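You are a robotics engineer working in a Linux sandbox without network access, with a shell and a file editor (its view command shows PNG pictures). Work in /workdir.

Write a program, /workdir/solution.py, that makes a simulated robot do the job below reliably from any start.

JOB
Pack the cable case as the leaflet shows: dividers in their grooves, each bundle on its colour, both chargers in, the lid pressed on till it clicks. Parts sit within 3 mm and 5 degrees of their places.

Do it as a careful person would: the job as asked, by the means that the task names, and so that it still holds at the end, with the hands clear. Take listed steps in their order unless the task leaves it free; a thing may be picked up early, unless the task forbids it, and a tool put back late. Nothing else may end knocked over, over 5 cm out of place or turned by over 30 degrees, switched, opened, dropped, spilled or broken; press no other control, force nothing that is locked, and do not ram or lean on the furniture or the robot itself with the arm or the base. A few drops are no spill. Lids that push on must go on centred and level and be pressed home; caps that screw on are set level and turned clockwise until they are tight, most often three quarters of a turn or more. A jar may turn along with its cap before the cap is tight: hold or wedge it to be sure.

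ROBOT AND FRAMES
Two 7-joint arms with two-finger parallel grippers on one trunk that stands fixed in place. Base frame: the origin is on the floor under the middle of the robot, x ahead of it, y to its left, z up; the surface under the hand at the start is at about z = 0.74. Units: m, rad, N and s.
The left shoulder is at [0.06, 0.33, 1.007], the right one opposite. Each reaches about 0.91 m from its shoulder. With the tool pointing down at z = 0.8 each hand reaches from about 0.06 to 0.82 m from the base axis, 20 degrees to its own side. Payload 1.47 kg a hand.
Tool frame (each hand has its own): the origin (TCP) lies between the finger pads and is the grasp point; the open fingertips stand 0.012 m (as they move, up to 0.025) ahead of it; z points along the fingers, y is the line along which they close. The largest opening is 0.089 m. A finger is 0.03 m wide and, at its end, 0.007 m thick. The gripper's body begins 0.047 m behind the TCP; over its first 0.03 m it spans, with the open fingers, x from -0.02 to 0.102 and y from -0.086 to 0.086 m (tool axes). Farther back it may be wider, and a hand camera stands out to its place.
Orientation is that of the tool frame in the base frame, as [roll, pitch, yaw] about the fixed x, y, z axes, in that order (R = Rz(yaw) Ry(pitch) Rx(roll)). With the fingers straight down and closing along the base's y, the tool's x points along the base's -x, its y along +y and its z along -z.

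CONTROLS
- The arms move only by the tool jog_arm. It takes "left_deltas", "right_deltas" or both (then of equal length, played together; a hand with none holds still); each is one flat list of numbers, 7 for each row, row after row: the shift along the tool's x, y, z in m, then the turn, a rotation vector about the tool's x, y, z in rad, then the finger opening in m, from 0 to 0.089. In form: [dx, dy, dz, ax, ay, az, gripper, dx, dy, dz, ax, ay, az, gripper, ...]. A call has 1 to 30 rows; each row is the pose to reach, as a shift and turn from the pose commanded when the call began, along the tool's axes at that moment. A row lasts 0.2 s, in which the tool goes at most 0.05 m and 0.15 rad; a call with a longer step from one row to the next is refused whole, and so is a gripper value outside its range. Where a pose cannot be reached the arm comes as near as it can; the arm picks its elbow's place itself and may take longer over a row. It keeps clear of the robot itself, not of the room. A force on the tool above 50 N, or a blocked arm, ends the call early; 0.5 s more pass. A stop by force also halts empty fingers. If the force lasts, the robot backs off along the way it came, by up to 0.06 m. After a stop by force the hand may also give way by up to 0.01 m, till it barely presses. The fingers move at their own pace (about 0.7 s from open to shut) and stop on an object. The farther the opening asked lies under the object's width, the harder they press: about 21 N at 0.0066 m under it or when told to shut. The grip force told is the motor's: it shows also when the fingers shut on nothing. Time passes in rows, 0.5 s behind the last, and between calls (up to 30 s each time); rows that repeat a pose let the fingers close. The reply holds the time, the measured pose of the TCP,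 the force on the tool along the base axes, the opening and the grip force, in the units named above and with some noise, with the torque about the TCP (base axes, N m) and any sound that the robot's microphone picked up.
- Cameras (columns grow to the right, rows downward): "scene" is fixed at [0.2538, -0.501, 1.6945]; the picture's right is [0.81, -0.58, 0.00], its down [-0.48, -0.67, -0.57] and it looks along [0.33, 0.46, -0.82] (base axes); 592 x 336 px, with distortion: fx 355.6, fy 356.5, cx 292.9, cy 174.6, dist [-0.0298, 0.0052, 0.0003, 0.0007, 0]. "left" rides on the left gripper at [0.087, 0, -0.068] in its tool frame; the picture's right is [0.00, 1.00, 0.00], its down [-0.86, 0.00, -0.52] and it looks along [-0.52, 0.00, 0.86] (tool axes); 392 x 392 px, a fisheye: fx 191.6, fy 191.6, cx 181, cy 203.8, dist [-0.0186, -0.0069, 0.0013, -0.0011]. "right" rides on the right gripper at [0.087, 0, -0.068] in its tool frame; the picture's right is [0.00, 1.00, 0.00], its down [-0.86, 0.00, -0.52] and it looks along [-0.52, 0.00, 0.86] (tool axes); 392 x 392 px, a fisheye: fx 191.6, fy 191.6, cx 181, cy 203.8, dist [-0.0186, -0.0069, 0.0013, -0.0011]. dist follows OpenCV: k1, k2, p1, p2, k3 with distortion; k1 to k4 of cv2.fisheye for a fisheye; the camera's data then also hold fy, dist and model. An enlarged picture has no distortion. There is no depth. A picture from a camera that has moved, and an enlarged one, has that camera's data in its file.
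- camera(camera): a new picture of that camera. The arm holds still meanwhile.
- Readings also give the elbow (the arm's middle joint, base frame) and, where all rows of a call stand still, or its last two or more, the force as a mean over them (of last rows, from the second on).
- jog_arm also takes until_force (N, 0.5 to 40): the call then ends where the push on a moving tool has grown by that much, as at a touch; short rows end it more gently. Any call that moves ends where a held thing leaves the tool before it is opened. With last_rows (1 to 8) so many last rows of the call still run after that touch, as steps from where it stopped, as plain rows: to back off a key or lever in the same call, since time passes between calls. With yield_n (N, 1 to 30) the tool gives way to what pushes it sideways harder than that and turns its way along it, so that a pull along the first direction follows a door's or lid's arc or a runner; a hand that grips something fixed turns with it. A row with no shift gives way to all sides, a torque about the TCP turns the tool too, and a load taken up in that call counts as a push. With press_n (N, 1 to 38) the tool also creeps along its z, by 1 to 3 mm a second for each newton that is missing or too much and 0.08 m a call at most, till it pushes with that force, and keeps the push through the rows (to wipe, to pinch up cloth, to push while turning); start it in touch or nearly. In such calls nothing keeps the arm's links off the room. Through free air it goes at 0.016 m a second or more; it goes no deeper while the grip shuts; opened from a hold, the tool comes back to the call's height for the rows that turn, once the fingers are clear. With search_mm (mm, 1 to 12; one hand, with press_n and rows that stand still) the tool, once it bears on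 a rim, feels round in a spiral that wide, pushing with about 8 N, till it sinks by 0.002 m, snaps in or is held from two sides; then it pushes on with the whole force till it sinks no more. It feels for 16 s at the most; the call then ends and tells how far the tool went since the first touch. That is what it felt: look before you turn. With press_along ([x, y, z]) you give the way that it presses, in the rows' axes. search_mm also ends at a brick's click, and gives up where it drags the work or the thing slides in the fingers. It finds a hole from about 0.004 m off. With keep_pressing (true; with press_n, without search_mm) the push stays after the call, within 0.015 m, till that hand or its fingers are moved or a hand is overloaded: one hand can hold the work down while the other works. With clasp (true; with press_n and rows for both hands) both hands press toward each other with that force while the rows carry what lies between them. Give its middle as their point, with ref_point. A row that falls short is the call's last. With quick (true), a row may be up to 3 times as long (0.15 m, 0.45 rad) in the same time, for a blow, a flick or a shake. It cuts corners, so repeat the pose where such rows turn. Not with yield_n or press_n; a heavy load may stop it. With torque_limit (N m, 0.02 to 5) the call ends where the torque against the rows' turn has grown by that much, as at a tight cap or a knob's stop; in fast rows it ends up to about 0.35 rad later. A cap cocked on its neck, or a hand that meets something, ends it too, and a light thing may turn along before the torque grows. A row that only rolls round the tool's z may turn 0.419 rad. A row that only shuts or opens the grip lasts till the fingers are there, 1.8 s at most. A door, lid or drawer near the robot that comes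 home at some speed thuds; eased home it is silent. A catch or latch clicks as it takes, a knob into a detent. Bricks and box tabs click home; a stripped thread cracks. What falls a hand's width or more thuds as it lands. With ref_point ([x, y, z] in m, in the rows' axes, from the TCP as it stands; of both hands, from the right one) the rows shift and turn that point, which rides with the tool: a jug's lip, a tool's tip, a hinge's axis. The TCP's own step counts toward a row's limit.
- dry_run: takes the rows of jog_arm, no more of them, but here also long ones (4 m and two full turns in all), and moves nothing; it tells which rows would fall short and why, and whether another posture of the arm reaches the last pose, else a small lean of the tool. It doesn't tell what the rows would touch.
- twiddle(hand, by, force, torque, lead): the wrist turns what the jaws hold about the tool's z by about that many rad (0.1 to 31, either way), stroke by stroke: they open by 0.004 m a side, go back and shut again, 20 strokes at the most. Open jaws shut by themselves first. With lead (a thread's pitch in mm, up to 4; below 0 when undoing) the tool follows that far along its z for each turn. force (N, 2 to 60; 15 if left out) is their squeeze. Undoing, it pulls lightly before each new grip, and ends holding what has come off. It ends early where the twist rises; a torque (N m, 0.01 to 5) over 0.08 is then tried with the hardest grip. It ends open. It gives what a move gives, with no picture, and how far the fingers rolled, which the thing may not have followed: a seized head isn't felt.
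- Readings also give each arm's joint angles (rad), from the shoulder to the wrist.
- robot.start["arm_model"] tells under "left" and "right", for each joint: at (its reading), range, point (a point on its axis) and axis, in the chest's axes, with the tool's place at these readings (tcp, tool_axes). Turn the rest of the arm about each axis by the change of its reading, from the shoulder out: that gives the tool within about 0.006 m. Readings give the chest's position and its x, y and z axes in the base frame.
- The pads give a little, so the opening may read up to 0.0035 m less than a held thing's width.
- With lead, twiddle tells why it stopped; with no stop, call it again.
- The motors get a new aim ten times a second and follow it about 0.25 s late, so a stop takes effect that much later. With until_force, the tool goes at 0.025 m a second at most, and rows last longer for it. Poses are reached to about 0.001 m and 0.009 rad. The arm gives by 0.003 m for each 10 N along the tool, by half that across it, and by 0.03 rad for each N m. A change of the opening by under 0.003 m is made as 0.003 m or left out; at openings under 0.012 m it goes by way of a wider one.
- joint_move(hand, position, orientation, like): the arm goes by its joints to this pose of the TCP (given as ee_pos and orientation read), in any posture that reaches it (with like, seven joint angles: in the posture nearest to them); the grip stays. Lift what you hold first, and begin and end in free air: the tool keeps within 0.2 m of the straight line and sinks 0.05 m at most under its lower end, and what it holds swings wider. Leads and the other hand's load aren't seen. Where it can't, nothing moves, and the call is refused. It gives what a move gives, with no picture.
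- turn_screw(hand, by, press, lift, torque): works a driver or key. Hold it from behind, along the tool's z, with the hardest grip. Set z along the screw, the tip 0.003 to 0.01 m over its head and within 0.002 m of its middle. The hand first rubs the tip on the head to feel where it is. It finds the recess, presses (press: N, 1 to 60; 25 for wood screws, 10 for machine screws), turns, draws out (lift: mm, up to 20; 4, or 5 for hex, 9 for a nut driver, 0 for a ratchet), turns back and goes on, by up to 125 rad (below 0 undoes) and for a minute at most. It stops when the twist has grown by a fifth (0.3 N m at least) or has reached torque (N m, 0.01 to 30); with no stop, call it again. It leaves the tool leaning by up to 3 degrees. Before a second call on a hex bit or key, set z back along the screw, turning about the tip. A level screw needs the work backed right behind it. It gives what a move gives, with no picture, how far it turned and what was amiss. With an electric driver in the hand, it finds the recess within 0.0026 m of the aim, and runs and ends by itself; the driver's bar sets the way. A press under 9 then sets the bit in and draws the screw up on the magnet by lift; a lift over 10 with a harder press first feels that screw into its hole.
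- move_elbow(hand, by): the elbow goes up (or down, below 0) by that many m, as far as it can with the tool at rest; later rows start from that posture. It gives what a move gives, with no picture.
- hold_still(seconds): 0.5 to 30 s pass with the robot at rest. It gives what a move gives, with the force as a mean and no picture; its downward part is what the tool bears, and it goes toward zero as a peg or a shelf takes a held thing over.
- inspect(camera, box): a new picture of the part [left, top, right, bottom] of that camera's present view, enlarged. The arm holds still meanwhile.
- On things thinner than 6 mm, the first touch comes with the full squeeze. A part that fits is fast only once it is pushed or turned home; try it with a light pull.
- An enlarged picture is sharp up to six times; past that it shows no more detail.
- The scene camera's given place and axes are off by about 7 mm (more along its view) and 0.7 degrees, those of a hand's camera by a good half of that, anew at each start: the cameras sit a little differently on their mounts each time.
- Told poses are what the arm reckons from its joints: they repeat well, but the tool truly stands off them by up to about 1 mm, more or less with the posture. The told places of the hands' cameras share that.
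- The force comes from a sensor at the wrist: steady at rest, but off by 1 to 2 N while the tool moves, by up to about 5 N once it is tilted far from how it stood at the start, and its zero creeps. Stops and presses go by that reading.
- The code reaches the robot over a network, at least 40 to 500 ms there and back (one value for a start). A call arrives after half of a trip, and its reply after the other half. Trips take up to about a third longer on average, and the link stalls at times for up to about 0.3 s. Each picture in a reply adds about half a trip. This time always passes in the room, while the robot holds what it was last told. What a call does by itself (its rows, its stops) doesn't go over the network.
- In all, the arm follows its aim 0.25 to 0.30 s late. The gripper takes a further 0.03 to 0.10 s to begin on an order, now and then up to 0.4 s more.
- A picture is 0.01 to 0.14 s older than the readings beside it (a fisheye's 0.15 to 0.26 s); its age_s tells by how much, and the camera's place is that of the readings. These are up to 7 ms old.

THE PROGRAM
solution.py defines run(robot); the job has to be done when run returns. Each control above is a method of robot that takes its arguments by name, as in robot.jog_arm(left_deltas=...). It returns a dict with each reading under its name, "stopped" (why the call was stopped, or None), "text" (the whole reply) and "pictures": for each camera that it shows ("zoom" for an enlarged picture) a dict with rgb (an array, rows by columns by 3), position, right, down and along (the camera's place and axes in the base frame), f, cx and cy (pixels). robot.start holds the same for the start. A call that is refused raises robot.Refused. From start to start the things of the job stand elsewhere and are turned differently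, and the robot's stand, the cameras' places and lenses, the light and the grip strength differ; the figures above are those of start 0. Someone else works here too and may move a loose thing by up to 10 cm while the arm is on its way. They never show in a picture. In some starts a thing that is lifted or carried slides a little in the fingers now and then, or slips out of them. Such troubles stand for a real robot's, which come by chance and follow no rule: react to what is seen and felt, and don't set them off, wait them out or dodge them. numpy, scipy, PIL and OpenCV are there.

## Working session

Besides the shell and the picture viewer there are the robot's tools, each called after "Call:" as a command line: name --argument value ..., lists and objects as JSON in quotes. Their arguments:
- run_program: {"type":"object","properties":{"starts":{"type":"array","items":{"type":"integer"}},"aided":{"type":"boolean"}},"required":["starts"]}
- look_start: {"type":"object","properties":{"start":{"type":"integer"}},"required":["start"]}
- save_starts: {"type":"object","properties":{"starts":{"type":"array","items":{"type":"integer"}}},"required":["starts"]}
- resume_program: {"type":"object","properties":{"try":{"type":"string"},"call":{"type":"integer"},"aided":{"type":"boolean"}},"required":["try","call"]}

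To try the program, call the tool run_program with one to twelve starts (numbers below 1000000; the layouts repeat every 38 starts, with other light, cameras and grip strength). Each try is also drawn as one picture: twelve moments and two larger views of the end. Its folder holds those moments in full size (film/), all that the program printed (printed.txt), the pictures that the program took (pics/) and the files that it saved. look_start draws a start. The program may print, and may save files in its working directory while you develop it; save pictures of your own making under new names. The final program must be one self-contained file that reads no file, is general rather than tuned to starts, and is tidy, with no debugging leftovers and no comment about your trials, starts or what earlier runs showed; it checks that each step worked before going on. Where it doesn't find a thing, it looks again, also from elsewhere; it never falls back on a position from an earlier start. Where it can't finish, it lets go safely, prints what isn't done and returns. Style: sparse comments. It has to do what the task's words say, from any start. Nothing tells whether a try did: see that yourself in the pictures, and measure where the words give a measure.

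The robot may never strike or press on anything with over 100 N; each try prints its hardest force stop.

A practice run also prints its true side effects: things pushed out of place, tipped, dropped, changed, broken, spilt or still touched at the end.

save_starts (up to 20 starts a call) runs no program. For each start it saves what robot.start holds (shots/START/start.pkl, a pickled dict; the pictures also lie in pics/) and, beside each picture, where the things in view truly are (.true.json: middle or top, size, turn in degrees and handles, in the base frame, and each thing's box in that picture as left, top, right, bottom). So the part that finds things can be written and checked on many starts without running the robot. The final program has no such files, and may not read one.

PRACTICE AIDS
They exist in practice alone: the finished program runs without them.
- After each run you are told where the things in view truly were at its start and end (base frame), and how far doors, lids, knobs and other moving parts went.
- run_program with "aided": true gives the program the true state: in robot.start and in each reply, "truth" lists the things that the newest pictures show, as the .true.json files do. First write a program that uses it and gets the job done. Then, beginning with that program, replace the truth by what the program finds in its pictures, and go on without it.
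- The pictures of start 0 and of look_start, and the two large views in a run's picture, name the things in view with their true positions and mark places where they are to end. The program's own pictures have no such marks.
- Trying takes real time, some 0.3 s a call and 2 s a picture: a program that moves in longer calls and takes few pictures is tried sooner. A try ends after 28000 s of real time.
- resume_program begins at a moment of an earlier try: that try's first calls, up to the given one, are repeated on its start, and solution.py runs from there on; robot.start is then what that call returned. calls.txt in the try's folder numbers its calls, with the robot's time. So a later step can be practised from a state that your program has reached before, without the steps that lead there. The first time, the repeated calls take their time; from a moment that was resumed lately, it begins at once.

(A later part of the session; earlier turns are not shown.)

```bash
cd /workdir; cat src/c_divider.py src/d_bundle.py
```

```text
# A divider. Its origin is the middle of its lower edge; x runs along it.

DIVIDER_END, DIVIDER_TOP = 66.5 * MM, 31 * MM
DIVIDER = corners((-DIVIDER_END - 0.2 * MM, -1.7 * MM, 0), (DIVIDER_END + 0.2 * MM, 1.7 * MM, DIVIDER_TOP))
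# Seen as a plate, its origin is its middle and z stands on its face. UPRIGHTS lead from there to either edge.
PLATE = corners(*np.outer((-1, 1), (DIVIDER_END + 0.2 * MM, DIVIDER_TOP / 2, 1.7 * MM)))
UPRIGHTS = [turn(x=way * np.pi / 2) @ shift(z=-DIVIDER_TOP / 2) for way in (1, -1)]


def plate_outline(view, pose):
    return silhouette(view, pose, PLATE, BLUISH, 2 * MM)


def divider_outline(view, pose):
    return silhouette(view, pose, DIVIDER, BLUISH, 1.3 * MM)


def strips(chart, blob):
    """Yields the poses of the divider-sized rectangles that a patch fills."""
    x, y = np.mgrid[-75:76:2, -75:76:2] * MM
    size = np.round(np.array(blob.shape[::-1]) * chart.pitch / 0.002).astype(int)
    image = cv2.resize(np.float32(blob), size, interpolation=cv2.INTER_AREA)
    for _ in range(3):
        best = 0.55, None
        for yaw in np.arange(0, 180, 3) * DEG:
            along, across = np.abs(x * np.cos(yaw) + y * np.sin(yaw)), np.abs(y * np.cos(yaw) - x * np.sin(yaw))
            inside, around = ((along < 0.064 + band) & (across < 0.014 + band) for band in (0, 0.008))
            score = cv2.filter2D(image, -1, (1.6 * inside - 0.6 * around) / inside.sum(), borderType=cv2.BORDER_CONSTANT)
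            if score.max() > best[0]:
                cell = np.argwhere(score > score.max() - 0.01).mean(0)
                best = score.max(), level((*(cell + 0.5) * 0.002 + (chart.x[0, 0], chart.y[0, 0]), 0), yaw)
        if best[1] is None:
            return
        yield chart.pose @ best[1]
        image -= cv2.resize(np.float32(chart.within(chart.pose @ best[1], 0.05, 0.016)), size) * image * 0.6


def divider_blobs(chart, ignore):
    """The boxes round the long white patches of a chart; patches that run together are told apart."""
    white = whiteness(chart.rgb) * (chart.seen & ~ignore)
    bright = cv2.dilate(white, np.ones((round(36 * MM / chart.pitch) | 1,) * 2))
    ridge = white - cv2.morphologyEx(white, cv2.MORPH_OPEN, np.ones((round(50 * MM / chart.pitch) | 1,) * 2))
    for blob in chart.blobs((white > 0.62 * bright) & (ridge > 0.5 * chart.view.rgb.mean()), 200e-6):
        pose, length, width = chart.box(blob)
        if 108 * MM < length < 160 * MM and width < 38 * MM:
            yield pose, length, width
        elif chart.clean(blob, 0, 18 * MM).sum() * chart.pitch**2 > 2200e-6:
            yield from ((pose, 2 * DIVIDER_END, DIVIDER_TOP) for pose in strips(chart, blob))


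def standing_dividers(chart, ignore):
    """The poses of the standing dividers in a chart drawn at the height of their tops."""
    for pose, length, width in divider_blobs(chart, ignore):
        if 122 * MM < length < 150 * MM and width < 22 * MM:
            away = -np.sign(apply(inv(pose), chart.view.eye)[1])
            yield pose @ shift(0, away * max(width / 2 - 2.5 * MM, 0), -DIVIDER_TOP)


def upright_of(divider):
    """The one of the UPRIGHTS that leads to this divider's pose from a plate that faces up."""
    return UPRIGHTS[int(divider[2, 1] < 0)]


def measure_divider(views, box, ignore):
    """The pose of a divider that stands or lies anyhow, from two views across a box near it, or None."""
    ends = []
    for view in views:
        chart = Chart(view, box, 0.11, 0.08, 0.8 * MM)
        blobs = (blob for blob in divider_blobs(chart, ignore(chart)) if abs(blob[0][:3, 0] @ box[:3, 0]) > 0.95)
        if (blob := min(blobs, key=lambda blob: distance(blob[0], box), default=None)) is None:
            return None
        ends.append(apply(blob[0], np.outer((-0.5, 0.5), (blob[1], 0, 0))))
    if np.diff(ends[0], axis=0)[0] @ np.diff(ends[1], axis=0)[0] < 0:
        ends[1] = ends[1][::-1]
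    first, last = (crossing(views, points)[0] for points in zip(*ends))
    middle = sighting(first, last) @ shift(norm(last - first) / 2)
    guesses = [middle @ turn(x=roll * DEG) for roll in (0, 25, -25, 50, -50, 90)]
    guesses += [raised(middle @ turn(x=roll * DEG), -0.012) for roll in (70, 90, 110)]
    spread, reaches = (4 * MM, 4 * MM, 4 * MM, 0.25, 0.06, 0.06), np.array([5, 4, 3, 2, 1.5, 1, 0.8]) * MM
    plate, _, share = max((fit(views, guess, plate_outline, spread, reaches) for guess in guesses), key=lambda r: r[2])
    if abs(np.sin(roll_of(plate))) < 0.15:
        plate = plate @ turn(x=-roll_of(plate))
    return min((plate @ upright for upright in UPRIGHTS), key=tilt_of) if share > 0.5 else None


def sight_divider(view, pose, reach):
    """A standing divider's pose from its top, seen from just above, or None. The end at +x sets its x."""
    chart = Chart(view, pose @ shift(z=DIVIDER_TOP), DIVIDER_END - reach, reach, 0.25 * MM)
    white = whiteness(chart.rgb) * chart.seen
    ridge = white - cv2.morphologyEx(white, cv2.MORPH_OPEN, np.ones((1, 41)))
    rows = (ridge.max(1) > 0.25 * view.rgb.mean()) & (chart.x[:, 0] > 0.015)
    if rows.sum() < 60:
        return None
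    weights = np.clip(ridge / ridge.max(1, keepdims=True).clip(1) - 0.4, 0, 0.2)[rows]
    slope, side, _, _ = theilslopes((weights * chart.y[rows]).sum(1) / weights.sum(1), chart.x[rows, 0], method="joint")
    pose = pose @ level((0, side, 0), slope)
    chart = Chart(view, pose @ shift(DIVIDER_END - 5 * MM, 0, DIVIDER_TOP), reach + 5 * MM, 0.9 * MM, 0.1 * MM)
    profile = gaussian_filter1d(whiteness(chart.rgb).mean(1), 2)
    fall = np.argmax(profile < 0.72 * np.minimum(profile[:30].mean(), np.roll(profile, 25)))
    if fall < 30 or abs(slope) > 0.15:
        return None
    end = fall - 10 + np.argmin(np.gradient(profile)[fall - 10:fall + 10])
    return pose @ shift(chart.x[end, 0] - 5 * MM)


# A bundle. Its origin is the middle of its underside; the small plug lies on top at the -x end.
# By colour: the middles of the plug's tip and of the far loop, the middle and width of that loop's
# outline, and the heights of its two sides.

TIPS = np.array([(-52.5, side, 23.4) for side in (-2.9, 0.0, 2.5, 1.9, -2.1)]) * MM
FAR = np.array([(29, side, 15) for side in (-1.1, 0.2, 1.2, 0.4, -0.3)]) * MM
LOOPS = np.array([(-1.4, 24), (1.4, 26), (1.7, 28), (0.5, 26), (-0.4, 25)]) * MM
STRANDS = np.array([(22.3, 17.1), (22.5, 17.5), (18.0, 21.1), (21.8, 20.6), (23.4, 20.2)]) * MM


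def bundle_blobs(chart, colour, ignore):
    """The bundle-sized patches of a colour, each with its box."""
    chroma = np.ptp(chart.rgb, axis=2) * (colour_mask(chart.rgb, colour) & chart.seen & ~ignore)
    mask = chroma > 0.45 * np.sort(chroma, axis=None)[-round(200e-6 / chart.pitch**2)]
    for blob in chart.blobs(chart.clean(chart.clean(mask, 3 * MM, 1.3 * MM), 16 * MM), 900e-6):
        blob = binary_fill_holes(blob)
        pose, length, width = chart.box(blob)
        if 75 * MM < length < 135 * MM and 18 * MM < width < 52 * MM:
            yield blob, pose


def find_tip(view, pose, colour, reach_x, reach_y):
    """The plug's metal tip near a pose whose x points into the plug: its middle and its contrast."""
    chart = Chart(view, pose, reach_x + 12 * MM, reach_y + 12 * MM, 0.33 * MM)
    white = np.log(whiteness(chart.rgb) + 25)
    white[~chart.seen] = np.percentile(white, 10)
    inside = chart.average(white, 0, 0, 4.5 * MM, 5.5 * MM)
    around = np.max([chart.average(white, *np.array(box) * MM)
                     for box in ((0, 7.5, 5, 2), (0, -7.5, 5, 2), (-7.5, 0, 2, 6), (7.5, 0, 3, 6))], axis=0)
    body = chart.average(colour_mask(chart.rgb, colour) & chart.seen, 9 * MM, 0, 6 * MM, 7 * MM)
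    score = (inside - around) * np.minimum(2 * body, 1) * chart.within(pose, reach_x, reach_y)
    best = np.unravel_index(score.argmax(), score.shape)
    if score[best] < 0.15:
        return None, 0.0
    near = chart.within(shift(*chart.points[best] - place_of(pose)) @ pose, 6 * MM, 6.5 * MM)
    return chart.middle(near & (white > 0.5 * (inside + around)[best])), score[best]


def trace_bundle(view, colour, centre, ignore):
    """A bundle near a point as one view shows it: its plug's tip and the middles of its two loops."""
    chart = Chart(view, shift(*centre), 0.1, 0.1, 0.7 * MM)
    for blob, box in sorted(bundle_blobs(chart, colour, ignore(chart)), key=lambda pair: distance(pair[1], chart.pose)):
        ends = [box, box @ turn(z=np.pi)]
        tips = [find_tip(view, end @ shift(-0.056, 0, 0.006), colour, 12 * MM, 16 * MM) for end in ends]
        end, (tip, _) = max(zip(ends, tips), key=lambda pair: pair[1][1])
        if tip is not None:
            loops = [chart.middle(blob & chart.within(end @ shift(x), half, 0.03))
                     for x, half in ((-0.02, 0.022), (0.05, 0.048))]
            return tip, *loops
    return None


def bundle_pose(colour, tip, loop, guess=np.eye(4)):
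    """The pose of a bundle with its plug's tip and its far loop at these places, and the roll of the guess."""
    return sighting(tip, loop) @ inv(sighting(*apply(guess, [TIPS[colour], FAR[colour]]))) @ guess


def measure_bundle(views, colour, centre, ignore, on_side=False):
    """A bundle's pose from two views of a point near it, or None. Its roll is told in quarter turns."""
    traces = [trace_bundle(view, colour, centre, ignore) for view in views]
    if any(trace is None for trace in traces):
        return None
    (tip, miss), (near, _), (far, _) = (crossing(views, points) for points in zip(*traces))
    if miss > 2.5 * MM or abs(norm(far - tip) - 0.083) > 0.009:
        return None
    axis = level((near + far) / 2, np.arctan2(*(far - near)[1::-1]))
    _, side, rise = apply(inv(axis), tip) - (0, 0, near[2] - far[2])
    if not on_side and rise > -2 * MM and abs(side) < max(rise, 0) + 6 * MM:
        return bundle_pose(colour, tip, far)
    return bundle_pose(colour, tip, far, turn(x=np.pi if -rise > abs(side) else -np.sign(side) * np.pi / 2))


def loop_offset(view, pose, width):
    """How far to the left of a pose the middle between a loop's outer edges lies."""
    chart = Chart(view, pose, 5 * MM, 22 * MM, 0.25 * MM)
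    slope = gaussian_filter1d(np.ptp(chart.rgb, axis=2).mean(0), 3, order=1)
    half = round(width / 2 / chart.pitch)
    return chart.y[0, np.argmax((np.roll(slope, half) - np.roll(slope, -half)) * (np.abs(chart.y[0]) < 7.5 * MM))]


def strand_rise(views, pose):
    """The height over a pose at which two views of a piece of cable agree best."""
    def likeness(rise):
        one, other = (np.log(Chart(view, raised(pose, rise), 0.014, 0.007, 0.4 * MM).rgb.sum(2) + 30) for view in views)
        one, other = (image - cv2.GaussianBlur(image, (0, 0), 6) for image in (one, other))
        return (one * other).sum() / (norm(one) * norm(other))

    return max(np.linspace(-6, 6, 41) * MM, key=likeness)


def bundle_roll(views, pose, colour):
    """How far a bundle near a pose is rolled and raised, from two views across it."""
    left, right = (strand_rise(views, pose @ shift(0.028, FAR[colour, 1] + side, height))
                   for side, height in zip((0.009, -0.009), STRANDS[colour]))
    return np.arctan((left - right) / 0.024), (left + right) / 2


def bundle_in_lane(views, seat, colour):
    """A bundle's pose in the frame of its seat, from two views across the lane, or None."""
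    tips = [find_tip(view, seat @ shift(*TIPS[colour]), colour, 11 * MM, 11 * MM)[0] for view in views]
    if any(tip is None for tip in tips):
        return None
    x, tip_side, _ = apply(inv(seat), np.mean(tips, 0)) - TIPS[colour]
    side, width = LOOPS[colour]
    far_side = np.mean([loop_offset(view, seat @ shift(x + 0.032, side, 0.019), width) for view in views])
    roll, rise = bundle_roll(views, seat @ shift(x, far_side), colour)
    yaw = (far_side - tip_side - 0.006 * roll) / 0.0845
    return level((x, far_side - 0.032 * yaw + 0.002 * roll, 0.015), yaw) @ turn(x=roll) @ shift(z=-0.015) if abs(rise) < 4 * MM else None
```

```bash
cd /workdir; cat src/e_charger.py src/f_lid.py src/m_arm.py
```

```text
# A charger. Its origin is the middle of its body's underside; the prongs point along x.

CHARGER_TOP = 23 * MM
CHARGER = np.vstack([
    corners(-half, half) + (0, 0, 11.5 * MM)
    for half in np.array([(21, 15.5, 9), (18.5, 18, 8.5), (18.5, 15, 11.5)]) * MM
])


def charger_outline(view, pose):
    return silhouette(view, pose, CHARGER, BLUISH, 2.5 * MM)


def charger_blobs(chart, ignore):
    white = cv2.medianBlur(whiteness(chart.rgb), 3) * (chart.seen & ~ignore)
    mask = white > 0.6 * np.sort(white, axis=None)[-round(500e-6 / chart.pitch**2)]
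    for blob in chart.blobs(chart.clean(mask, 3 * MM, 12 * MM), 700e-6):
        pose, length, width = chart.box(blob)
        if 30 * MM < length < 62 * MM and 24 * MM < width < 56 * MM:
            yield pose


def prong_contrast(view, pose):
    chart = Chart(view, pose @ shift(0.031, 0, 0.013), 4 * MM, 14 * MM, 0.25 * MM)
    profile = chart.rgb.mean(0)
    ridge = np.minimum(*(norm(profile - np.roll(profile, side, 0), axis=1) for side in (-10, 10)))
    ridge = np.minimum(ridge, np.roll(ridge, -51))[np.abs(chart.y[0] + 6.35 * MM) < 3.5 * MM]
    return ridge.max() / view.rgb.mean()


def measure_charger(views, centre, ignore):
    """A charger's pose from two views of a point near it, or None."""
    boxes = []
    for view in views:
        chart = Chart(view, shift(*centre), 0.07, 0.07, MM)
        blobs = charger_blobs(chart, ignore(chart))
        boxes.append(min(blobs, key=lambda box: norm(place_of(box) - centre), default=None))
        if boxes[-1] is None:
            return None
    x, y, z = crossing(views, [place_of(box) for box in boxes])[0]
    guesses = [level((x, y, np.clip(z - centre[2], -0.01, 0.01) + centre[2] - 0.016), yaw_of(boxes[0]) + k * np.pi / 2)
               for k in range(2)]
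    spread, reaches = (4 * MM, 4 * MM, 5 * MM, 0.15, 0.15, 0.15), np.array([5, 4, 3, 2, 1.5, 1, 0.8]) * MM
    pose, _, share = max((fit(views, guess, charger_outline, spread, reaches) for guess in guesses), key=lambda r: r[2])
    ends = [pose, pose @ turn(z=np.pi)]
    contrasts = [sum(prong_contrast(view, end) for view in views) for end in ends]
    return ends[np.argmax(contrasts)] if share > 0.55 and max(contrasts) > 2 * min(contrasts) else None


# The lid. Its origin is the middle of its lower edge; its handle runs along x.

LID_HALF, LID_TOP = np.array([158.5, 73.5]) * MM, 11.5 * MM
LID = corners((*-LID_HALF, 0), (*LID_HALF, LID_TOP))


def lid_outline(view, pose):
    return silhouette(view, pose, LID, BLUISH, 5 * MM)


def lid_ends(view, pose):
    edges = lid_outline(view, pose)
    return edges[np.abs(edges[:, 4]) > 0.7]


def lid_blobs(chart, ignore):
    """The poses of the lid-sized grey patches of a chart, the best fitting first."""
    rgb, found = cv2.blur(chart.rgb, (5, 5)), []
    greyness = whiteness(rgb) / (rgb.max(2) + 1)
    for least in np.arange(0.4, 0.9, 0.025):
        for blob in chart.blobs(chart.clean((greyness > least) & ~ignore, 0, 40 * MM), 0.02):
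            pose, length, width = chart.box(blob)
            if (misfit := norm((length, width) - 2 * LID_HALF)) < 0.06:
                found.append((misfit, pose @ shift(z=-LID_TOP)))
    for _, pose in sorted(found, key=lambda pair: pair[0])[:3]:
        pose = slide_to_edges(chart.view, pose, lid_outline, 0.045, 0.1, 4.5 * MM)
        if (pose := refine(chart.view, pose, lid_outline, 7 * MM, LYING, 0.35)) is not None:
            yield pose


# The arms.

SCATTER = np.array([0.7 * MM] * 3 + [0.0055] * 3)
HAND_HULL = np.vstack([
    corners((-0.015, -0.035, 0.0), (0.015, 0.035, 0.02)),
    corners((-0.02, -0.086, -0.077), (0.04, 0.086, -0.047)),
    corners((0.04, -0.035, -0.09), (0.11, 0.035, -0.047)),
    corners((-0.06, -0.06, -0.27), (0.06, 0.06, -0.15)),
])


def eased(rows):
    """The parts of a way that sets out and ends gently, at no more than 1 / rows a row."""
    even = np.linspace(0, 1, int(1.35 * rows) + 2)[1:]
    return even - 0.3 * np.sin(2 * np.pi * even) / (2 * np.pi)


class Arm:
    def __init__(self, robot, side, has_room):
        self.robot, self.side, self.has_room = robot, side, has_room
        start, model = robot.start, robot.start["arm_model"][side]
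        chest = frame(start["chest position"], start["chest axes"])
        self.model_angles, self.limits = np.array(model["at"]), np.array(model["range"])
        self.model_points = apply(chest, model["point"])
        self.model_axes = np.array([chest[:3, :3] @ axis / norm(axis) for axis in model["axis"]])
        self.model_tool = chest @ frame(model["tcp"], model["tool_axes"])
        self.shoulder, self.wrist = self.model_points[0], apply(inv(self.model_tool), self.model_points[4])
        self.note(start)
        self.aim, self.gap = self.tool, min(self.opening, 0.089)
        self.picture = start["pictures"][side]
        camera = frame(self.picture["position"], [self.picture[axis] for axis in ("right", "down", "along")])
        self.mount = self.told_mount = inv(self.tool) @ camera
        self.height = TABLE + 8 * MM
        self.home = shift(self.shoulder[0] + 0.27, self.shoulder[1], TABLE + 0.24) @ hand(0)
        self.other_home = place_of(self.home)[:2] * (1, -1)

    def note(self, reply):
        self.reply = reply
        self.tool = shift(*reply[self.side + "_ee_pos"])
        self.tool[:3, :3] = Rotation.from_euler("xyz", reply[self.side + "_orientation"]).as_matrix()
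        self.opening, self.squeeze = reply[self.side + "_opening"], reply[self.side + "_grip_force"]
        self.angles, self.support = np.array(reply[self.side + "_joint angles"]), reply[self.side + "_force"][2]

    def bearing(self, pose):
        x, y, _ = place_of(pose) - self.shoulder
        return np.arctan2(y, x)

    def links(self, angles):
        """The tool's pose at these joint angles, a point on each joint's axis and the axes."""
        moved, points, axes = np.eye(4), [], []
        for point, axis, angle in zip(self.model_points, self.model_axes, angles - self.model_angles):
            points.append(apply(moved, point))
            axes.append(moved[:3, :3] @ axis)
            moved = moved @ shift(*point) @ turn(*axis * angle) @ shift(*-point)
        return moved @ self.model_tool, np.array(points), np.array(axes)

    def is_clear(self, angles):
        tool, points, axes = self.links(angles)
        hull = np.vstack([apply(tool, HAND_HULL), points[3] + np.outer((-0.135, 0.135), axes[3])])
        return self.has_room(hull) and norm(hull[:, :2] - self.other_home, axis=1).min() > 0.11

    def posture(self, pose):
        """Joint angles, with the elbow up, that reach a pose with room to spare, or None."""
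        sense, bearing = np.sign(self.model_axes[0, 2]), self.bearing(pose)
        twist = wrap(heading(pose) - bearing)
        angles, free = np.array([sense * bearing, 0.5, 0, 1.6, 0, 1.0, -sense * twist]), [0, 1, 3, 4, 5, 6]
        for _ in range(25):
            tool, points, axes = self.links(angles)
            spin = cv2.Rodrigues(pose[:3, :3] @ tool[:3, :3].T)[0][:, 0]
            error = np.r_[place_of(pose) - place_of(tool), 0.3 * spin]
            if norm(error) < 1e-4:
                angles[6] = wrap(angles[6])
                roomy = ((angles > self.limits[:, 0] + 0.08) & (angles < self.limits[:, 1] - 0.08)).all()
                return angles if roomy and 0.55 < angles[3] < 3.0 and self.is_clear(angles) else None
            slopes = np.r_[np.cross(axes, place_of(tool) - points).T, 0.3 * axes.T][:, free]
            change = np.linalg.solve(slopes.T @ slopes + 1e-4 * np.eye(6), slopes.T @ error)
            angles[free] += change / max(1, np.abs(change).max() / 0.4)
        return None

    def reaches(self, *poses, spare=0.0):
        """Whether the arm can come down to each of the poses from its travelling height."""
        for pose in poses:
            pose = shift(spare * np.cos(self.bearing(pose)), spare * np.sin(self.bearing(pose))) @ pose
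            low = self.posture(pose)
            high = None if low is None else self.posture(aloft(pose))
            if high is None or max(np.abs(high - low)[[0, 1, 3, 5]].max(), abs((high - low)[[4, 6]].sum())) > 1.0:
                return False
        return True

    def follow(self, poses, **options):
        """Plays poses as rows. Returns whether the arm got through without a stop."""
        for first in range(0, len(poses), 21):
            part = poses[first:first + 21]
            rows = [np.r_[change_of(inv(self.aim) @ pose), self.gap] for pose in part]
            self.note(self.robot.jog_arm(**{self.side + "_deltas": np.ravel(rows).tolist()}, **options))
            if self.reply["stopped"]:
                line = [between(a, b, k / 8) for a, b in zip([self.aim, *part], part) for k in range(9)]
                self.aim = min(line, key=lambda pose: distance(pose, self.tool))
                if "row's line" not in self.reply["stopped"]:
                    self.settle()
                return False
            self.aim = part[-1]
            if not options and distance(self.aim, self.tool) > 6 * MM:
                self.settle()
                return False
        return True

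    def settle(self):
        """Comes to rest after a stop, and goes on from where the tool is."""
        self.note({**self.robot.hold_still(seconds=1), "stopped": self.reply["stopped"], "text": self.reply["text"]})
        self.aim = self.tool

    def play(self, poses):
        """Plays poses in free air and comes to rest."""
        if not self.follow([*poses, poses[-1]]):
            raise Setback(f"the {self.side} arm {self.reply['stopped'] or 'fell short'}")
        error = change_of(inv(self.aim) @ self.tool)
        self.aim = self.aim @ step(error - np.clip(error, -SCATTER, SCATTER))

    def move(self, *goals, pace=0.04):
        poses = [self.aim]
        for goal in goals:
            start, turning = poses[-1], norm(change_of(inv(poses[-1]) @ goal)[3:])
            poses += [between(start, goal, part) for part in eased(max(distance(start, goal) / pace, turning / 0.13))]
        self.play(poses[1:])

    def glide(self, goal):
        """Goes across, turning about the upright, so that what the hand holds stays level."""
        def wrist(pose):
            return (apply(pose, self.wrist) - self.shoulder)[:2]

        if (angles := self.posture(goal)) is None:
            raise Setback(f"the {self.side} arm has no way there")
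        headings = np.unwrap([heading(self.links(part)[0]) for part in np.linspace(self.angles, angles, 16)])
        twist = headings[-1] - headings[0]
        start, end, poses = self.aim, twisted(goal, -twist), []
        reaches = norm(wrist(start)), norm(wrist(goal))
        turning = abs(twist) + norm(change_of(inv(start) @ end)[3:])
        for part in eased(max(distance(start, goal) / 0.025, turning / 0.12)):
            pose = twisted(between(start, end, part), part * twist)
            reach = norm(wrist(pose))
            excess = 1 - np.clip(reach, min(*reaches, 0.25), max(*reaches, 0.58)) / reach
            poses.append(shift(*-excess * wrist(pose)) @ pose)
        self.play(poses)

    def swing(self, goal):
        """Goes by the joints to a pose in free air, with the elbow up."""
        if (angles := self.posture(goal)) is None:
            raise Setback(f"the {self.side} arm has no way there")
        try:
            self.note(self.robot.joint_move(hand=self.side, position=place_of(goal).tolist(), like=angles.tolist(),
                                            orientation=Rotation.from_matrix(goal[:3, :3]).as_euler("xyz").tolist()))
        except self.robot.Refused:
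            return self.glide(goal)
        self.aim = goal
        if self.reply["stopped"] or distance(goal, self.tool) > 4 * MM:
            self.settle()
            raise Setback(f"the {self.side} arm {self.reply['stopped'] or 'fell short'}")

    def is_near(self, goal):
        return norm((goal - self.aim)[:2, 3]) < 0.02 and norm(change_of(inv(self.aim) @ goal)[3:]) < 0.2

    def carry(self, goal):
        """Takes what the hand holds just high enough to clear the case, across and down."""
        if not self.is_near(goal):
            if self.aim[2, 3] < CARRY - 2 * MM:
                self.move(aloft(self.aim, CARRY), pace=0.02)
            self.glide(aloft(goal, CARRY))
        self.move(goal, pace=0.02)

    def travel(self, goal):
        """Goes up to a safe height, across and down; where the way is not clear it leads through half reach."""
        def drawn_in(pose):
            return shift(*self.shoulder[:2], CRUISE + 0.05) @ turn(z=self.bearing(pose)) @ shift(0.48) @ hand(0)

        if self.is_near(goal):
            return self.move(goal)
        if self.aim[2, 3] < CRUISE - 0.005:
            self.move(aloft(self.aim))
        if (angles := self.posture(aloft(goal))) is not None:
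            way = np.linspace(self.angles, angles, 12)[1:-1]
            if not all(self.is_clear(part) and self.links(part)[0][2, 3] > CRUISE - 0.025 for part in way):
                self.swing(drawn_in(self.aim))
                self.swing(drawn_in(goal))
        self.swing(aloft(goal))
        return self.move(goal)

    def feel(self, goal, force=3.0, pace=1.2 * MM):
        """Goes slowly towards a goal. Returns whether it got there without touching."""
        turning = norm(change_of(inv(self.aim) @ goal)[3:])
        count = int(max(distance(goal, self.aim), 0.07 * turning) / pace) + 1
        free = self.follow([between(self.aim, goal, (k + 1) / count) for k in range(count)], until_force=force)
        if "left the tool" in (self.reply["stopped"] or ""):
            raise Setback("it slipped out of the fingers")
        return free

    def drag(self, goal, force):
        """Bears down on what is under the fingertips and takes it along."""
        self.follow([self.aim] * 4, press_n=force)
        start, goal = self.tool, raised(goal, self.tool[2, 3] - goal[2, 3])
        self.aim = start
        self.follow([between(start, goal, min(k / 8, 1)) for k in range(1, 10)], press_n=force)
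        self.aim = self.tool

    def heard_click(self):
        return any(sound in self.reply["text"] for sound in ("snap", "click"))

    def grip(self, gap):
        self.gap = gap
        self.follow([self.aim])

    def rise(self, height, pace=0.015):
        self.move(raised(self.aim, height), pace=pace)

    def view(self, picture):
        return View(picture, self.tool, self.opening, self.mount)

    def look(self, point=None, radius=0.0):
        """A picture from the hand; with a point, an enlarged one of the ball round it."""
        if point is not None:
            wide = self.view(self.picture)
            middle = wide.project(point)
            half = max(radius / wide.pixel_size(point), 32)
            size = wide.rgb.shape[1::-1]
            box = np.r_[np.maximum(middle - half, 0), np.minimum(middle + half, size)].round().astype(int)
            if half < 130 and (box[2:] - box[:2]).min() > 30:
                return self.view(self.robot.inspect(camera=self.side, box=box.tolist())["pictures"]["zoom"])
        return self.view(self.robot.camera(camera=self.side)["pictures"][self.side])

    def vantage(self, point, away, lean):
        """The tool's pose from which the camera has a point in the free middle of its picture."""
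        facing = hand(self.bearing(shift(*point)), lean)
        camera = facing @ self.mount
        return shift(*point - away * camera[:3, :3] @ (0, -0.33, 0.94) - place_of(camera)) @ facing
```

```bash
cd /workdir; cat src/p_job.py
```

```text
# The work place.

LOOKOUTS = np.array([(0.05, -0.275), (-0.08, -0.24), (0.15, -0.22), (0.15, 0), (-0.13, 0), (0.08, 0.31), (-0.06, 0.3),
                     (0.12, 0.42), (-0.21, -0.17), (-0.21, 0.17)])
ROLLS = (0, 4, -4, 8, -8, 12, -12, 17, -17)
HALF_TURNS = (np.eye(4), turn(z=np.pi))


@dataclass
class Jaws:
    """The opening to come with, the readings of a good grip, and by how much the fingers may land early."""

    gap: float
    least: float
    most: float
    slack: float = 0.0

    def hold(self, opening):
        return self.least < opening < self.most


@dataclass
class Grasp:
    """How a thing is taken: hold is the tool's pose in its frame, seat its goal in the case's frame."""

    thing: np.ndarray
    hold: np.ndarray
    seat: np.ndarray
    jaws: Jaws
    arm: Arm = None

    @property
    def tool(self):
        return self.thing @ self.hold

    @property
    def approach(self):
        return backed(self.tool, 0.04)

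    @property
    def carried(self):
        return self.arm.tool @ inv(self.hold)


def pinches(spot, yaws, leans, rolls=(0,), width=0.0):
    """Holds at a spot, the best first."""
    pairs = sorted(itertools.product(leans, rolls), key=lambda pair: leans.index(pair[0]) + abs(pair[1]) / 3)
    return [pinch(spot, yaw, lean * DEG, roll * DEG, width) for lean, roll in pairs for yaw in yaws]


def touches(spot):
    return pinches(spot, np.arange(4) * np.pi / 2, (0, 10, 20, 30))


def first(options):
    return next((option for option in options if option is not None), None)


class Bench:
    """Looking, reaching and gripping at the work place."""

    def __init__(self, robot):
        self.robot = robot
        self.arms = [Arm(robot, side, self.has_room) for side in ("left", "right")]
        self.case = self.origin = self.grasp = self.lost = None
        self.outline = case_outline()
        self.retrying, self.width = False, 0.0
        self.seated, self.blocked = [], []

    def nearest(self, point):
        return sorted(self.arms, key=lambda arm: norm(arm.shoulder - point))

    def use(self, arm):
        """Sends the other arm home."""
        for other in self.arms:
            if other is not arm and distance(other.aim, other.home) > 0.01:
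                other.travel(other.home)
        self.case = level((*self.case[:2, 3], arm.height), yaw_of(self.case))

    def has_room(self, points):
        """Whether points are clear of the leaflet and the wall."""
        if self.origin is None:
            return True
        x, y, z = apply(inv(self.origin), points).T
        return (x < 0.273 + 0.55 * z).all() and (y < 0.54).all()

    def inspect(self, point, away, radius=None, sides=(0.0,), arm=None):
        """The arm that looked at a point from above, and its view for each step to the side."""
        for lean, arm in itertools.product((11, 21, 31, 41, 51, 1), [arm] if arm else self.nearest(point)[:1]):
            poses = [arm.vantage(point, away, lean * DEG) @ shift(y=side) for side in sides]
            if arm.reaches(*poses):
                self.use(arm)
                arm.gap, views = 0.0, []
                for pose in poses:
                    arm.travel(pose)
                    views.append(arm.look(point, radius) if radius else arm.look())
                return arm, views
        raise OutOfReach("a place could not be looked at")

    def is_over_case(self, pose, margin):
        return (np.abs(place_of(inv(self.case) @ pose)[:2]) < (0.07 + margin, 0.155 + margin)).all()

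    def off_limits(self, chart):
        """The cells beside the work place and those of the case or, after a setback, of what is seated in it."""
        x, y, _ = np.moveaxis(apply(inv(self.origin), chart.points), -1, 0)
        cells = [x > 0.268, y < -0.388, y > 0.535]
        if self.retrying and self.is_over_case(chart.pose, 0.045):
            return np.any(cells + [chart.covered_by(apply(self.case, part)) for part in self.seated], axis=0)
        return np.any(cells + [over_case(chart, self.case)], axis=0)

    def survey(self, expected, height, pitch):
        """Yields a chart from one lookout after another; after a setback the first shows the case."""
        lookouts = sorted(LOOKOUTS, key=lambda lookout: norm(lookout - expected))
        for spot in [self.case] * self.retrying + [self.origin @ shift(x, y) for x, y in lookouts]:
            with suppress(OutOfReach):
                arm, (view,) = self.inspect(place_of(spot), 0.27)
                yield Chart(view, raised(spot, arm.height - spot[2, 3] + height), 0.27, 0.28, pitch)

    def stereo(self, point, radius):
        return self.inspect(point, 0.175, radius, (0.045, -0.045))[1]

    def free_places(self):
        """Yields poses on the bare table in front of the board."""
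        view = self.inspect(apply(self.origin, (-0.15, 0, 0)), 0.27)[1][0]
        for y in (0, 0.06, -0.06, 0.12, -0.12, 0.18, -0.18):
            spot = self.origin @ shift(-0.15, y, TABLE - self.origin[2, 3]) @ turn(z=np.pi / 2)
            chart = Chart(view, spot, 0.08, 0.045, 3 * MM)
            red, green, blue = chart.rgb[chart.seen].T
            if chart.seen.mean() > 0.8 and ((red > green) & (green > 1.15 * blue) & (blue > 0.35 * red)).mean() > 0.99:
                yield from (spot @ turn(z=yaw * DEG) for yaw in (0, 180, 25, -25, 155, -155))

    def find_case(self, arm):
        for x, y in ((0, 0), (-0.05, 0.1), (-0.05, -0.1)):
            if self.grasp:
                arm.rise(0.04)
                view = arm.look()
            else:
                view = self.inspect(apply(self.origin, (x, y, 0)), 0.29, arm=arm)[1][0]
            rough = spot_case(view, arm.height)
            if rough is not None and (case := fit_case(view, rough, self.outline, 14 * MM)) is not None:
                self.case = case
                return
        raise Setback("the case was not found")

    def hover(self, arm, pose_on_case):
        """Goes to a pose over the case, wherever that now stands, and returns the view from there."""
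        for _ in range(4):
            if not arm.reaches(self.case @ pose_on_case):
                raise Setback("the case is out of reach")
            (arm.carry if self.grasp else arm.travel)(self.case @ pose_on_case)
            view = arm.look()
            before, case = self.case, fit_case(view, self.case, self.outline, 7 * MM)
            if case is None:
                self.find_case(arm)
                continue
            self.case = case
            if distance(before, case) < 4 * MM:
                return view
        raise Setback("the case could not be sighted")

    def prepare(self):
        views = [arm.view(arm.picture) for arm in self.arms]
        for arm in self.arms:
            arm.swing(arm.home)
        looks = itertools.chain(views, (arm.look() for arm in self.arms))
        self.case = first(spot_case(view, self.arms[0].height) for view in looks)
        if self.case is None:
            raise Setback("the case was not found")
        self.origin = self.case
        for arm in self.arms:
            self.persist(self.calibrate, arm)
        self.origin = self.case

    def calibrate(self, arm):
        """Finds the case's height by touch, then the camera's mount from several views of the case."""
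        self.use(arm)
        arm.gap, arm.mount = 0.0, arm.told_mount
        outward = np.r_[(place_of(self.case) - arm.shoulder)[:2], 0]
        stations = [level(place_of(self.case) - outward * max(0, 1 - reach / norm(outward)) + (0, 0, 0.15),
                          arm.bearing(self.case)) for reach in (0.62, 0.58, 0.54, 0.5)]
        views = []
        for side, twist in ((0.08, 0), (0, -2), (0, 0), (0, 2), (-0.08, 0)):
            stands = [station @ shift(y=side) @ hand(twist) for station in stations]
            arm.travel(next(filter(arm.reaches, stands), stands[-1]))
            views.append(arm.look())
        for view in views[2:] + views[:2]:
            if (pose := spot_case(view, arm.height)) is not None:
                break
        else:
            raise Setback("the case was not found")
        self.case = pose = slide_to_edges(view, pose, self.outline, 14 * MM, 0.07, 2 * MM)
        floors = [pinch(pose @ shift(-0.01, LANES[colour], FLOOR)) for colour in (3, 2, 1, 4, 0)]
        floor = next(filter(arm.reaches, floors), floors[-1])
        arm.travel(raised(floor, 0.045))
        if not arm.feel(raised(floor, 0.012), pace=4 * MM) or arm.feel(raised(floor, -0.012)):
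            raise Setback("the case's floor was not felt")
        height = apply(arm.tool, (0, 0, finger_length(0) - 0.6 * MM))[2] - FLOOR
        views.append(arm.look())
        arm.rise(0.03)
        spread = (10 * MM, 10 * MM, 0.2 * MM, 0.001, 0.001, 0.03)
        reaches = np.array([9, 7, 5, 3, 2, 1.5, 1, 1]) * MM
        pose, mount, share = fit(views, raised(pose, height - pose[2, 3]), self.outline, spread, reaches,
                                 (5 * MM,) * 3 + (0.008,) * 3)
        if share < 0.6:
            raise Setback("the views of the case disagree")
        arm.mount, arm.height, self.case = arm.mount @ mount, height, level((*pose[:2, 3], height), yaw_of(pose))

    def suits(self, arm, grasp):
        """Whether an arm can both take a thing and seat it, with a grip that has not just failed."""
        tips = grasp.tool @ shift(z=finger_length(0))
        if any(distance(tips, tried) < 0.011 and abs(tips[:3, 1] @ tried[:3, 1]) > 0.9 for tried in self.blocked):
            return False
        return (arm.reaches(grasp.tool, spare=6 * MM) and arm.reaches(grasp.approach)
                and arm.reaches(self.case @ grasp.seat @ grasp.hold, spare=0.03))

    def plan(self, grasps):
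        """The first of the grasps that suits an arm, or None."""
        return first(replace(grasp, arm=arm) for grasp in grasps
                     for arm in self.nearest(place_of(grasp.thing)) if self.suits(arm, grasp))

    def take(self, grasp, sight):
        """Takes a thing. sight(arm, pose) gives its pose as seen from just above it, or None."""
        arm, jaws = grasp.arm, grasp.jaws
        self.use(arm)
        self.blocked.append(grasp.tool @ shift(z=finger_length(0)))
        arm.gap = jaws.gap
        for _ in range(3):
            if not arm.reaches(grasp.tool, grasp.approach):
                raise Blocked("it lies out of reach")
            arm.travel(grasp.approach)
            if (seen := sight(arm, grasp.thing)) is None:
                raise Blocked("it is no longer where it was")
            grasp.thing = seen
            if distance(arm.aim, grasp.approach) < 5 * MM:
                break
        else:
            raise Blocked("it could not be sighted")
        arm.move(grasp.approach)
        if not arm.feel(grasp.tool, force=4, pace=2.5 * MM):
            early = distance(arm.tool, grasp.tool)
            arm.move(backed(arm.tool, MM))
            if early > jaws.slack:
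                arm.move(grasp.approach)
                raise Blocked("the fingers met something")
            grasp.thing = arm.aim @ inv(grasp.hold)
        arm.grip(0.0)
        self.width = arm.opening
        if not jaws.hold(self.width):
            arm.grip(jaws.gap)
            raise Blocked(f"the grip read {self.width:.4f} m")
        self.grasp = grasp
        arm.move(backed(grasp.tool, 0.012), backed(grasp.tool, 0.045), pace=0.012)
        if not jaws.hold(arm.opening):
            raise Blocked("it slipped while it was lifted")
        self.blocked.clear()

    def release(self, gap):
        self.grasp.arm.grip(gap)
        self.grasp = None

    def put_down(self, place):
        arm, goal = self.grasp.arm, place @ self.grasp.hold
        arm.carry(raised(goal, 0.025))
        arm.feel(raised(goal, -4 * MM), pace=1.5 * MM)
        self.release(self.grasp.jaws.gap)
        arm.move(backed(arm.aim, 0.05), pace=0.015)

    def set_aside(self, thing, holds, jaws, sight, places):
        """Moves a thing to one of the places, and returns that."""
        places = list(itertools.islice(places, 6))
        grasp = self.plan(Grasp(thing, hold, inv(self.case) @ place, jaws) for hold in holds for place in places)
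        if grasp is None:
            raise Setback("it lies out of reach")
        place = self.case @ grasp.seat
        self.take(grasp, sight)
        self.put_down(place)
        return place

    def meeting(self, grasps):
        """A thing's pose in mid-air at which two arms can hold it, each from its own side, or None."""
        def awkwardness(pose):
            return max((pose @ grasp.hold)[:3, 2] @ (-0.3, np.sign(grasp.arm.shoulder[1]), 0.8) for grasp in grasps)

        angles = np.arange(0, 360, 15) * DEG
        poses = [level((0.41, 0, TABLE + 0.15), yaw) @ turn(x=roll) for yaw in angles for roll in angles]
        return first(pose for pose in sorted(poses, key=awkwardness)[:16] if all(
            grasp.arm.posture(pose @ grasp.hold @ shift(z=-back)) is not None for grasp in grasps for back in (0, 0.1)
        ))

    def turn_over(self, pairs, sight):
        """Takes a thing by one grasp of a pair and passes it to the other hand. Returns that hand's grasp, or None."""
        for pair, arms in itertools.product(pairs, itertools.permutations(self.arms)):
            giving, taking = (replace(grasp, arm=arm) for grasp, arm in zip(pair, arms))
            if all(map(self.suits, arms, pair)) and (meeting := self.meeting((giving, taking))) is not None:
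                break
        else:
            return None
        giver, taker = arms
        self.take(giving, sight)
        giver.carry(raised(self.case @ giving.seat @ giving.hold, 0.15))
        giver.swing(meeting @ giving.hold)
        taker.gap = taking.jaws.gap
        taker.swing(meeting @ taking.hold @ shift(z=-0.1))
        taker.move(meeting @ taking.hold @ shift(z=-0.04))
        if taker.feel(meeting @ taking.hold, force=4, pace=2.5 * MM):
            taker.grip(0.0)
        passed = taker.gap == 0 and taking.jaws.hold(taker.opening)
        self.grasp, idle = (taking, giving) if passed else (giving, taking)
        idle.arm.grip(idle.jaws.gap)
        idle.arm.move(idle.arm.aim @ shift(z=-0.1), pace=0.015)
        idle.arm.swing(idle.arm.home)
        self.grasp.arm.swing(raised(taking.tool if passed else self.case @ giving.seat @ giving.hold, 0.15))
        if not passed:
            raise Setback("the other hand missed it")
        return taking

    def poke(self, poses, force, gap=0.0, beyond=4 * MM):
        """Brings the tool down on the case to the handiest of the poses. Returns the arm and how far above it rests."""
        def effort(option):
            return norm(change_of(inv(option[0].aim) @ option[1]) * (10, 10, 10, 1, 1, 1))

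        options = sorted(itertools.product(self.arms, [self.case @ pose for pose in poses]), key=effort)
        if (option := first(option for option in options if option[0].reaches(option[1]))) is None:
            raise Setback("the case is out of reach")
        arm, goal = option
        self.use(arm)
        arm.gap = gap
        arm.travel(raised(goal, 0.028))
        if arm.feel(raised(goal, 0.005), force, pace=2.5 * MM):
            arm.feel(raised(goal, -beyond - force * 0.4 * MM), force)
        return arm, arm.tool[2, 3] - goal[2, 3] + 0.6 * MM

    def is_seated(self, top):
        """Presses on a part, to feel whether its top is where it should be."""
        arm, height = self.poke(touches(top), 7)
        arm.rise(0.035)
        note('poke', round(height * 1000, 1))
        return abs(height) < 2 * MM

    def probe(self, arm, stroke, offsets, force=3.0):
        """Tries stroke(offset), a pose above an opening and one in it, until the way is free."""
        for offset in offsets:
            above, inside = stroke(offset)
            arm.move(above, pace=6 * MM)
            if arm.feel(inside, force):
                return offset
        arm.move(above, pace=6 * MM)
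        raise Setback("it did not go in")

    def recover(self):
        """Puts what is held back where it came from and raises the hands."""
        if (grasp := self.grasp) and grasp.arm.opening < 1.2 * MM:
            self.lost = grasp.carried
        elif grasp:
            with suppress(Setback):
                self.put_down(grasp.thing)
            grasp.arm.grip(grasp.jaws.gap)
        self.grasp = None
        for arm in self.arms:
            with suppress(Setback):
                arm.move(aloft(arm.aim), pace=0.01)

    def persist(self, action, *arguments, tries=10):
        self.retrying, self.blocked = False, []
        for remaining in reversed(range(tries)):
            try:
                return action(*arguments)
            except (Setback, self.robot.Refused, ValueError, IndexError, cv2.error) as trouble:
                print(f"{action.__name__}: {trouble}")
                self.recover()
                self.retrying = True
                if not isinstance(trouble, Blocked):
                    self.blocked.clear()
                if not remaining:
                    raise Setback(str(trouble)) from trouble
```

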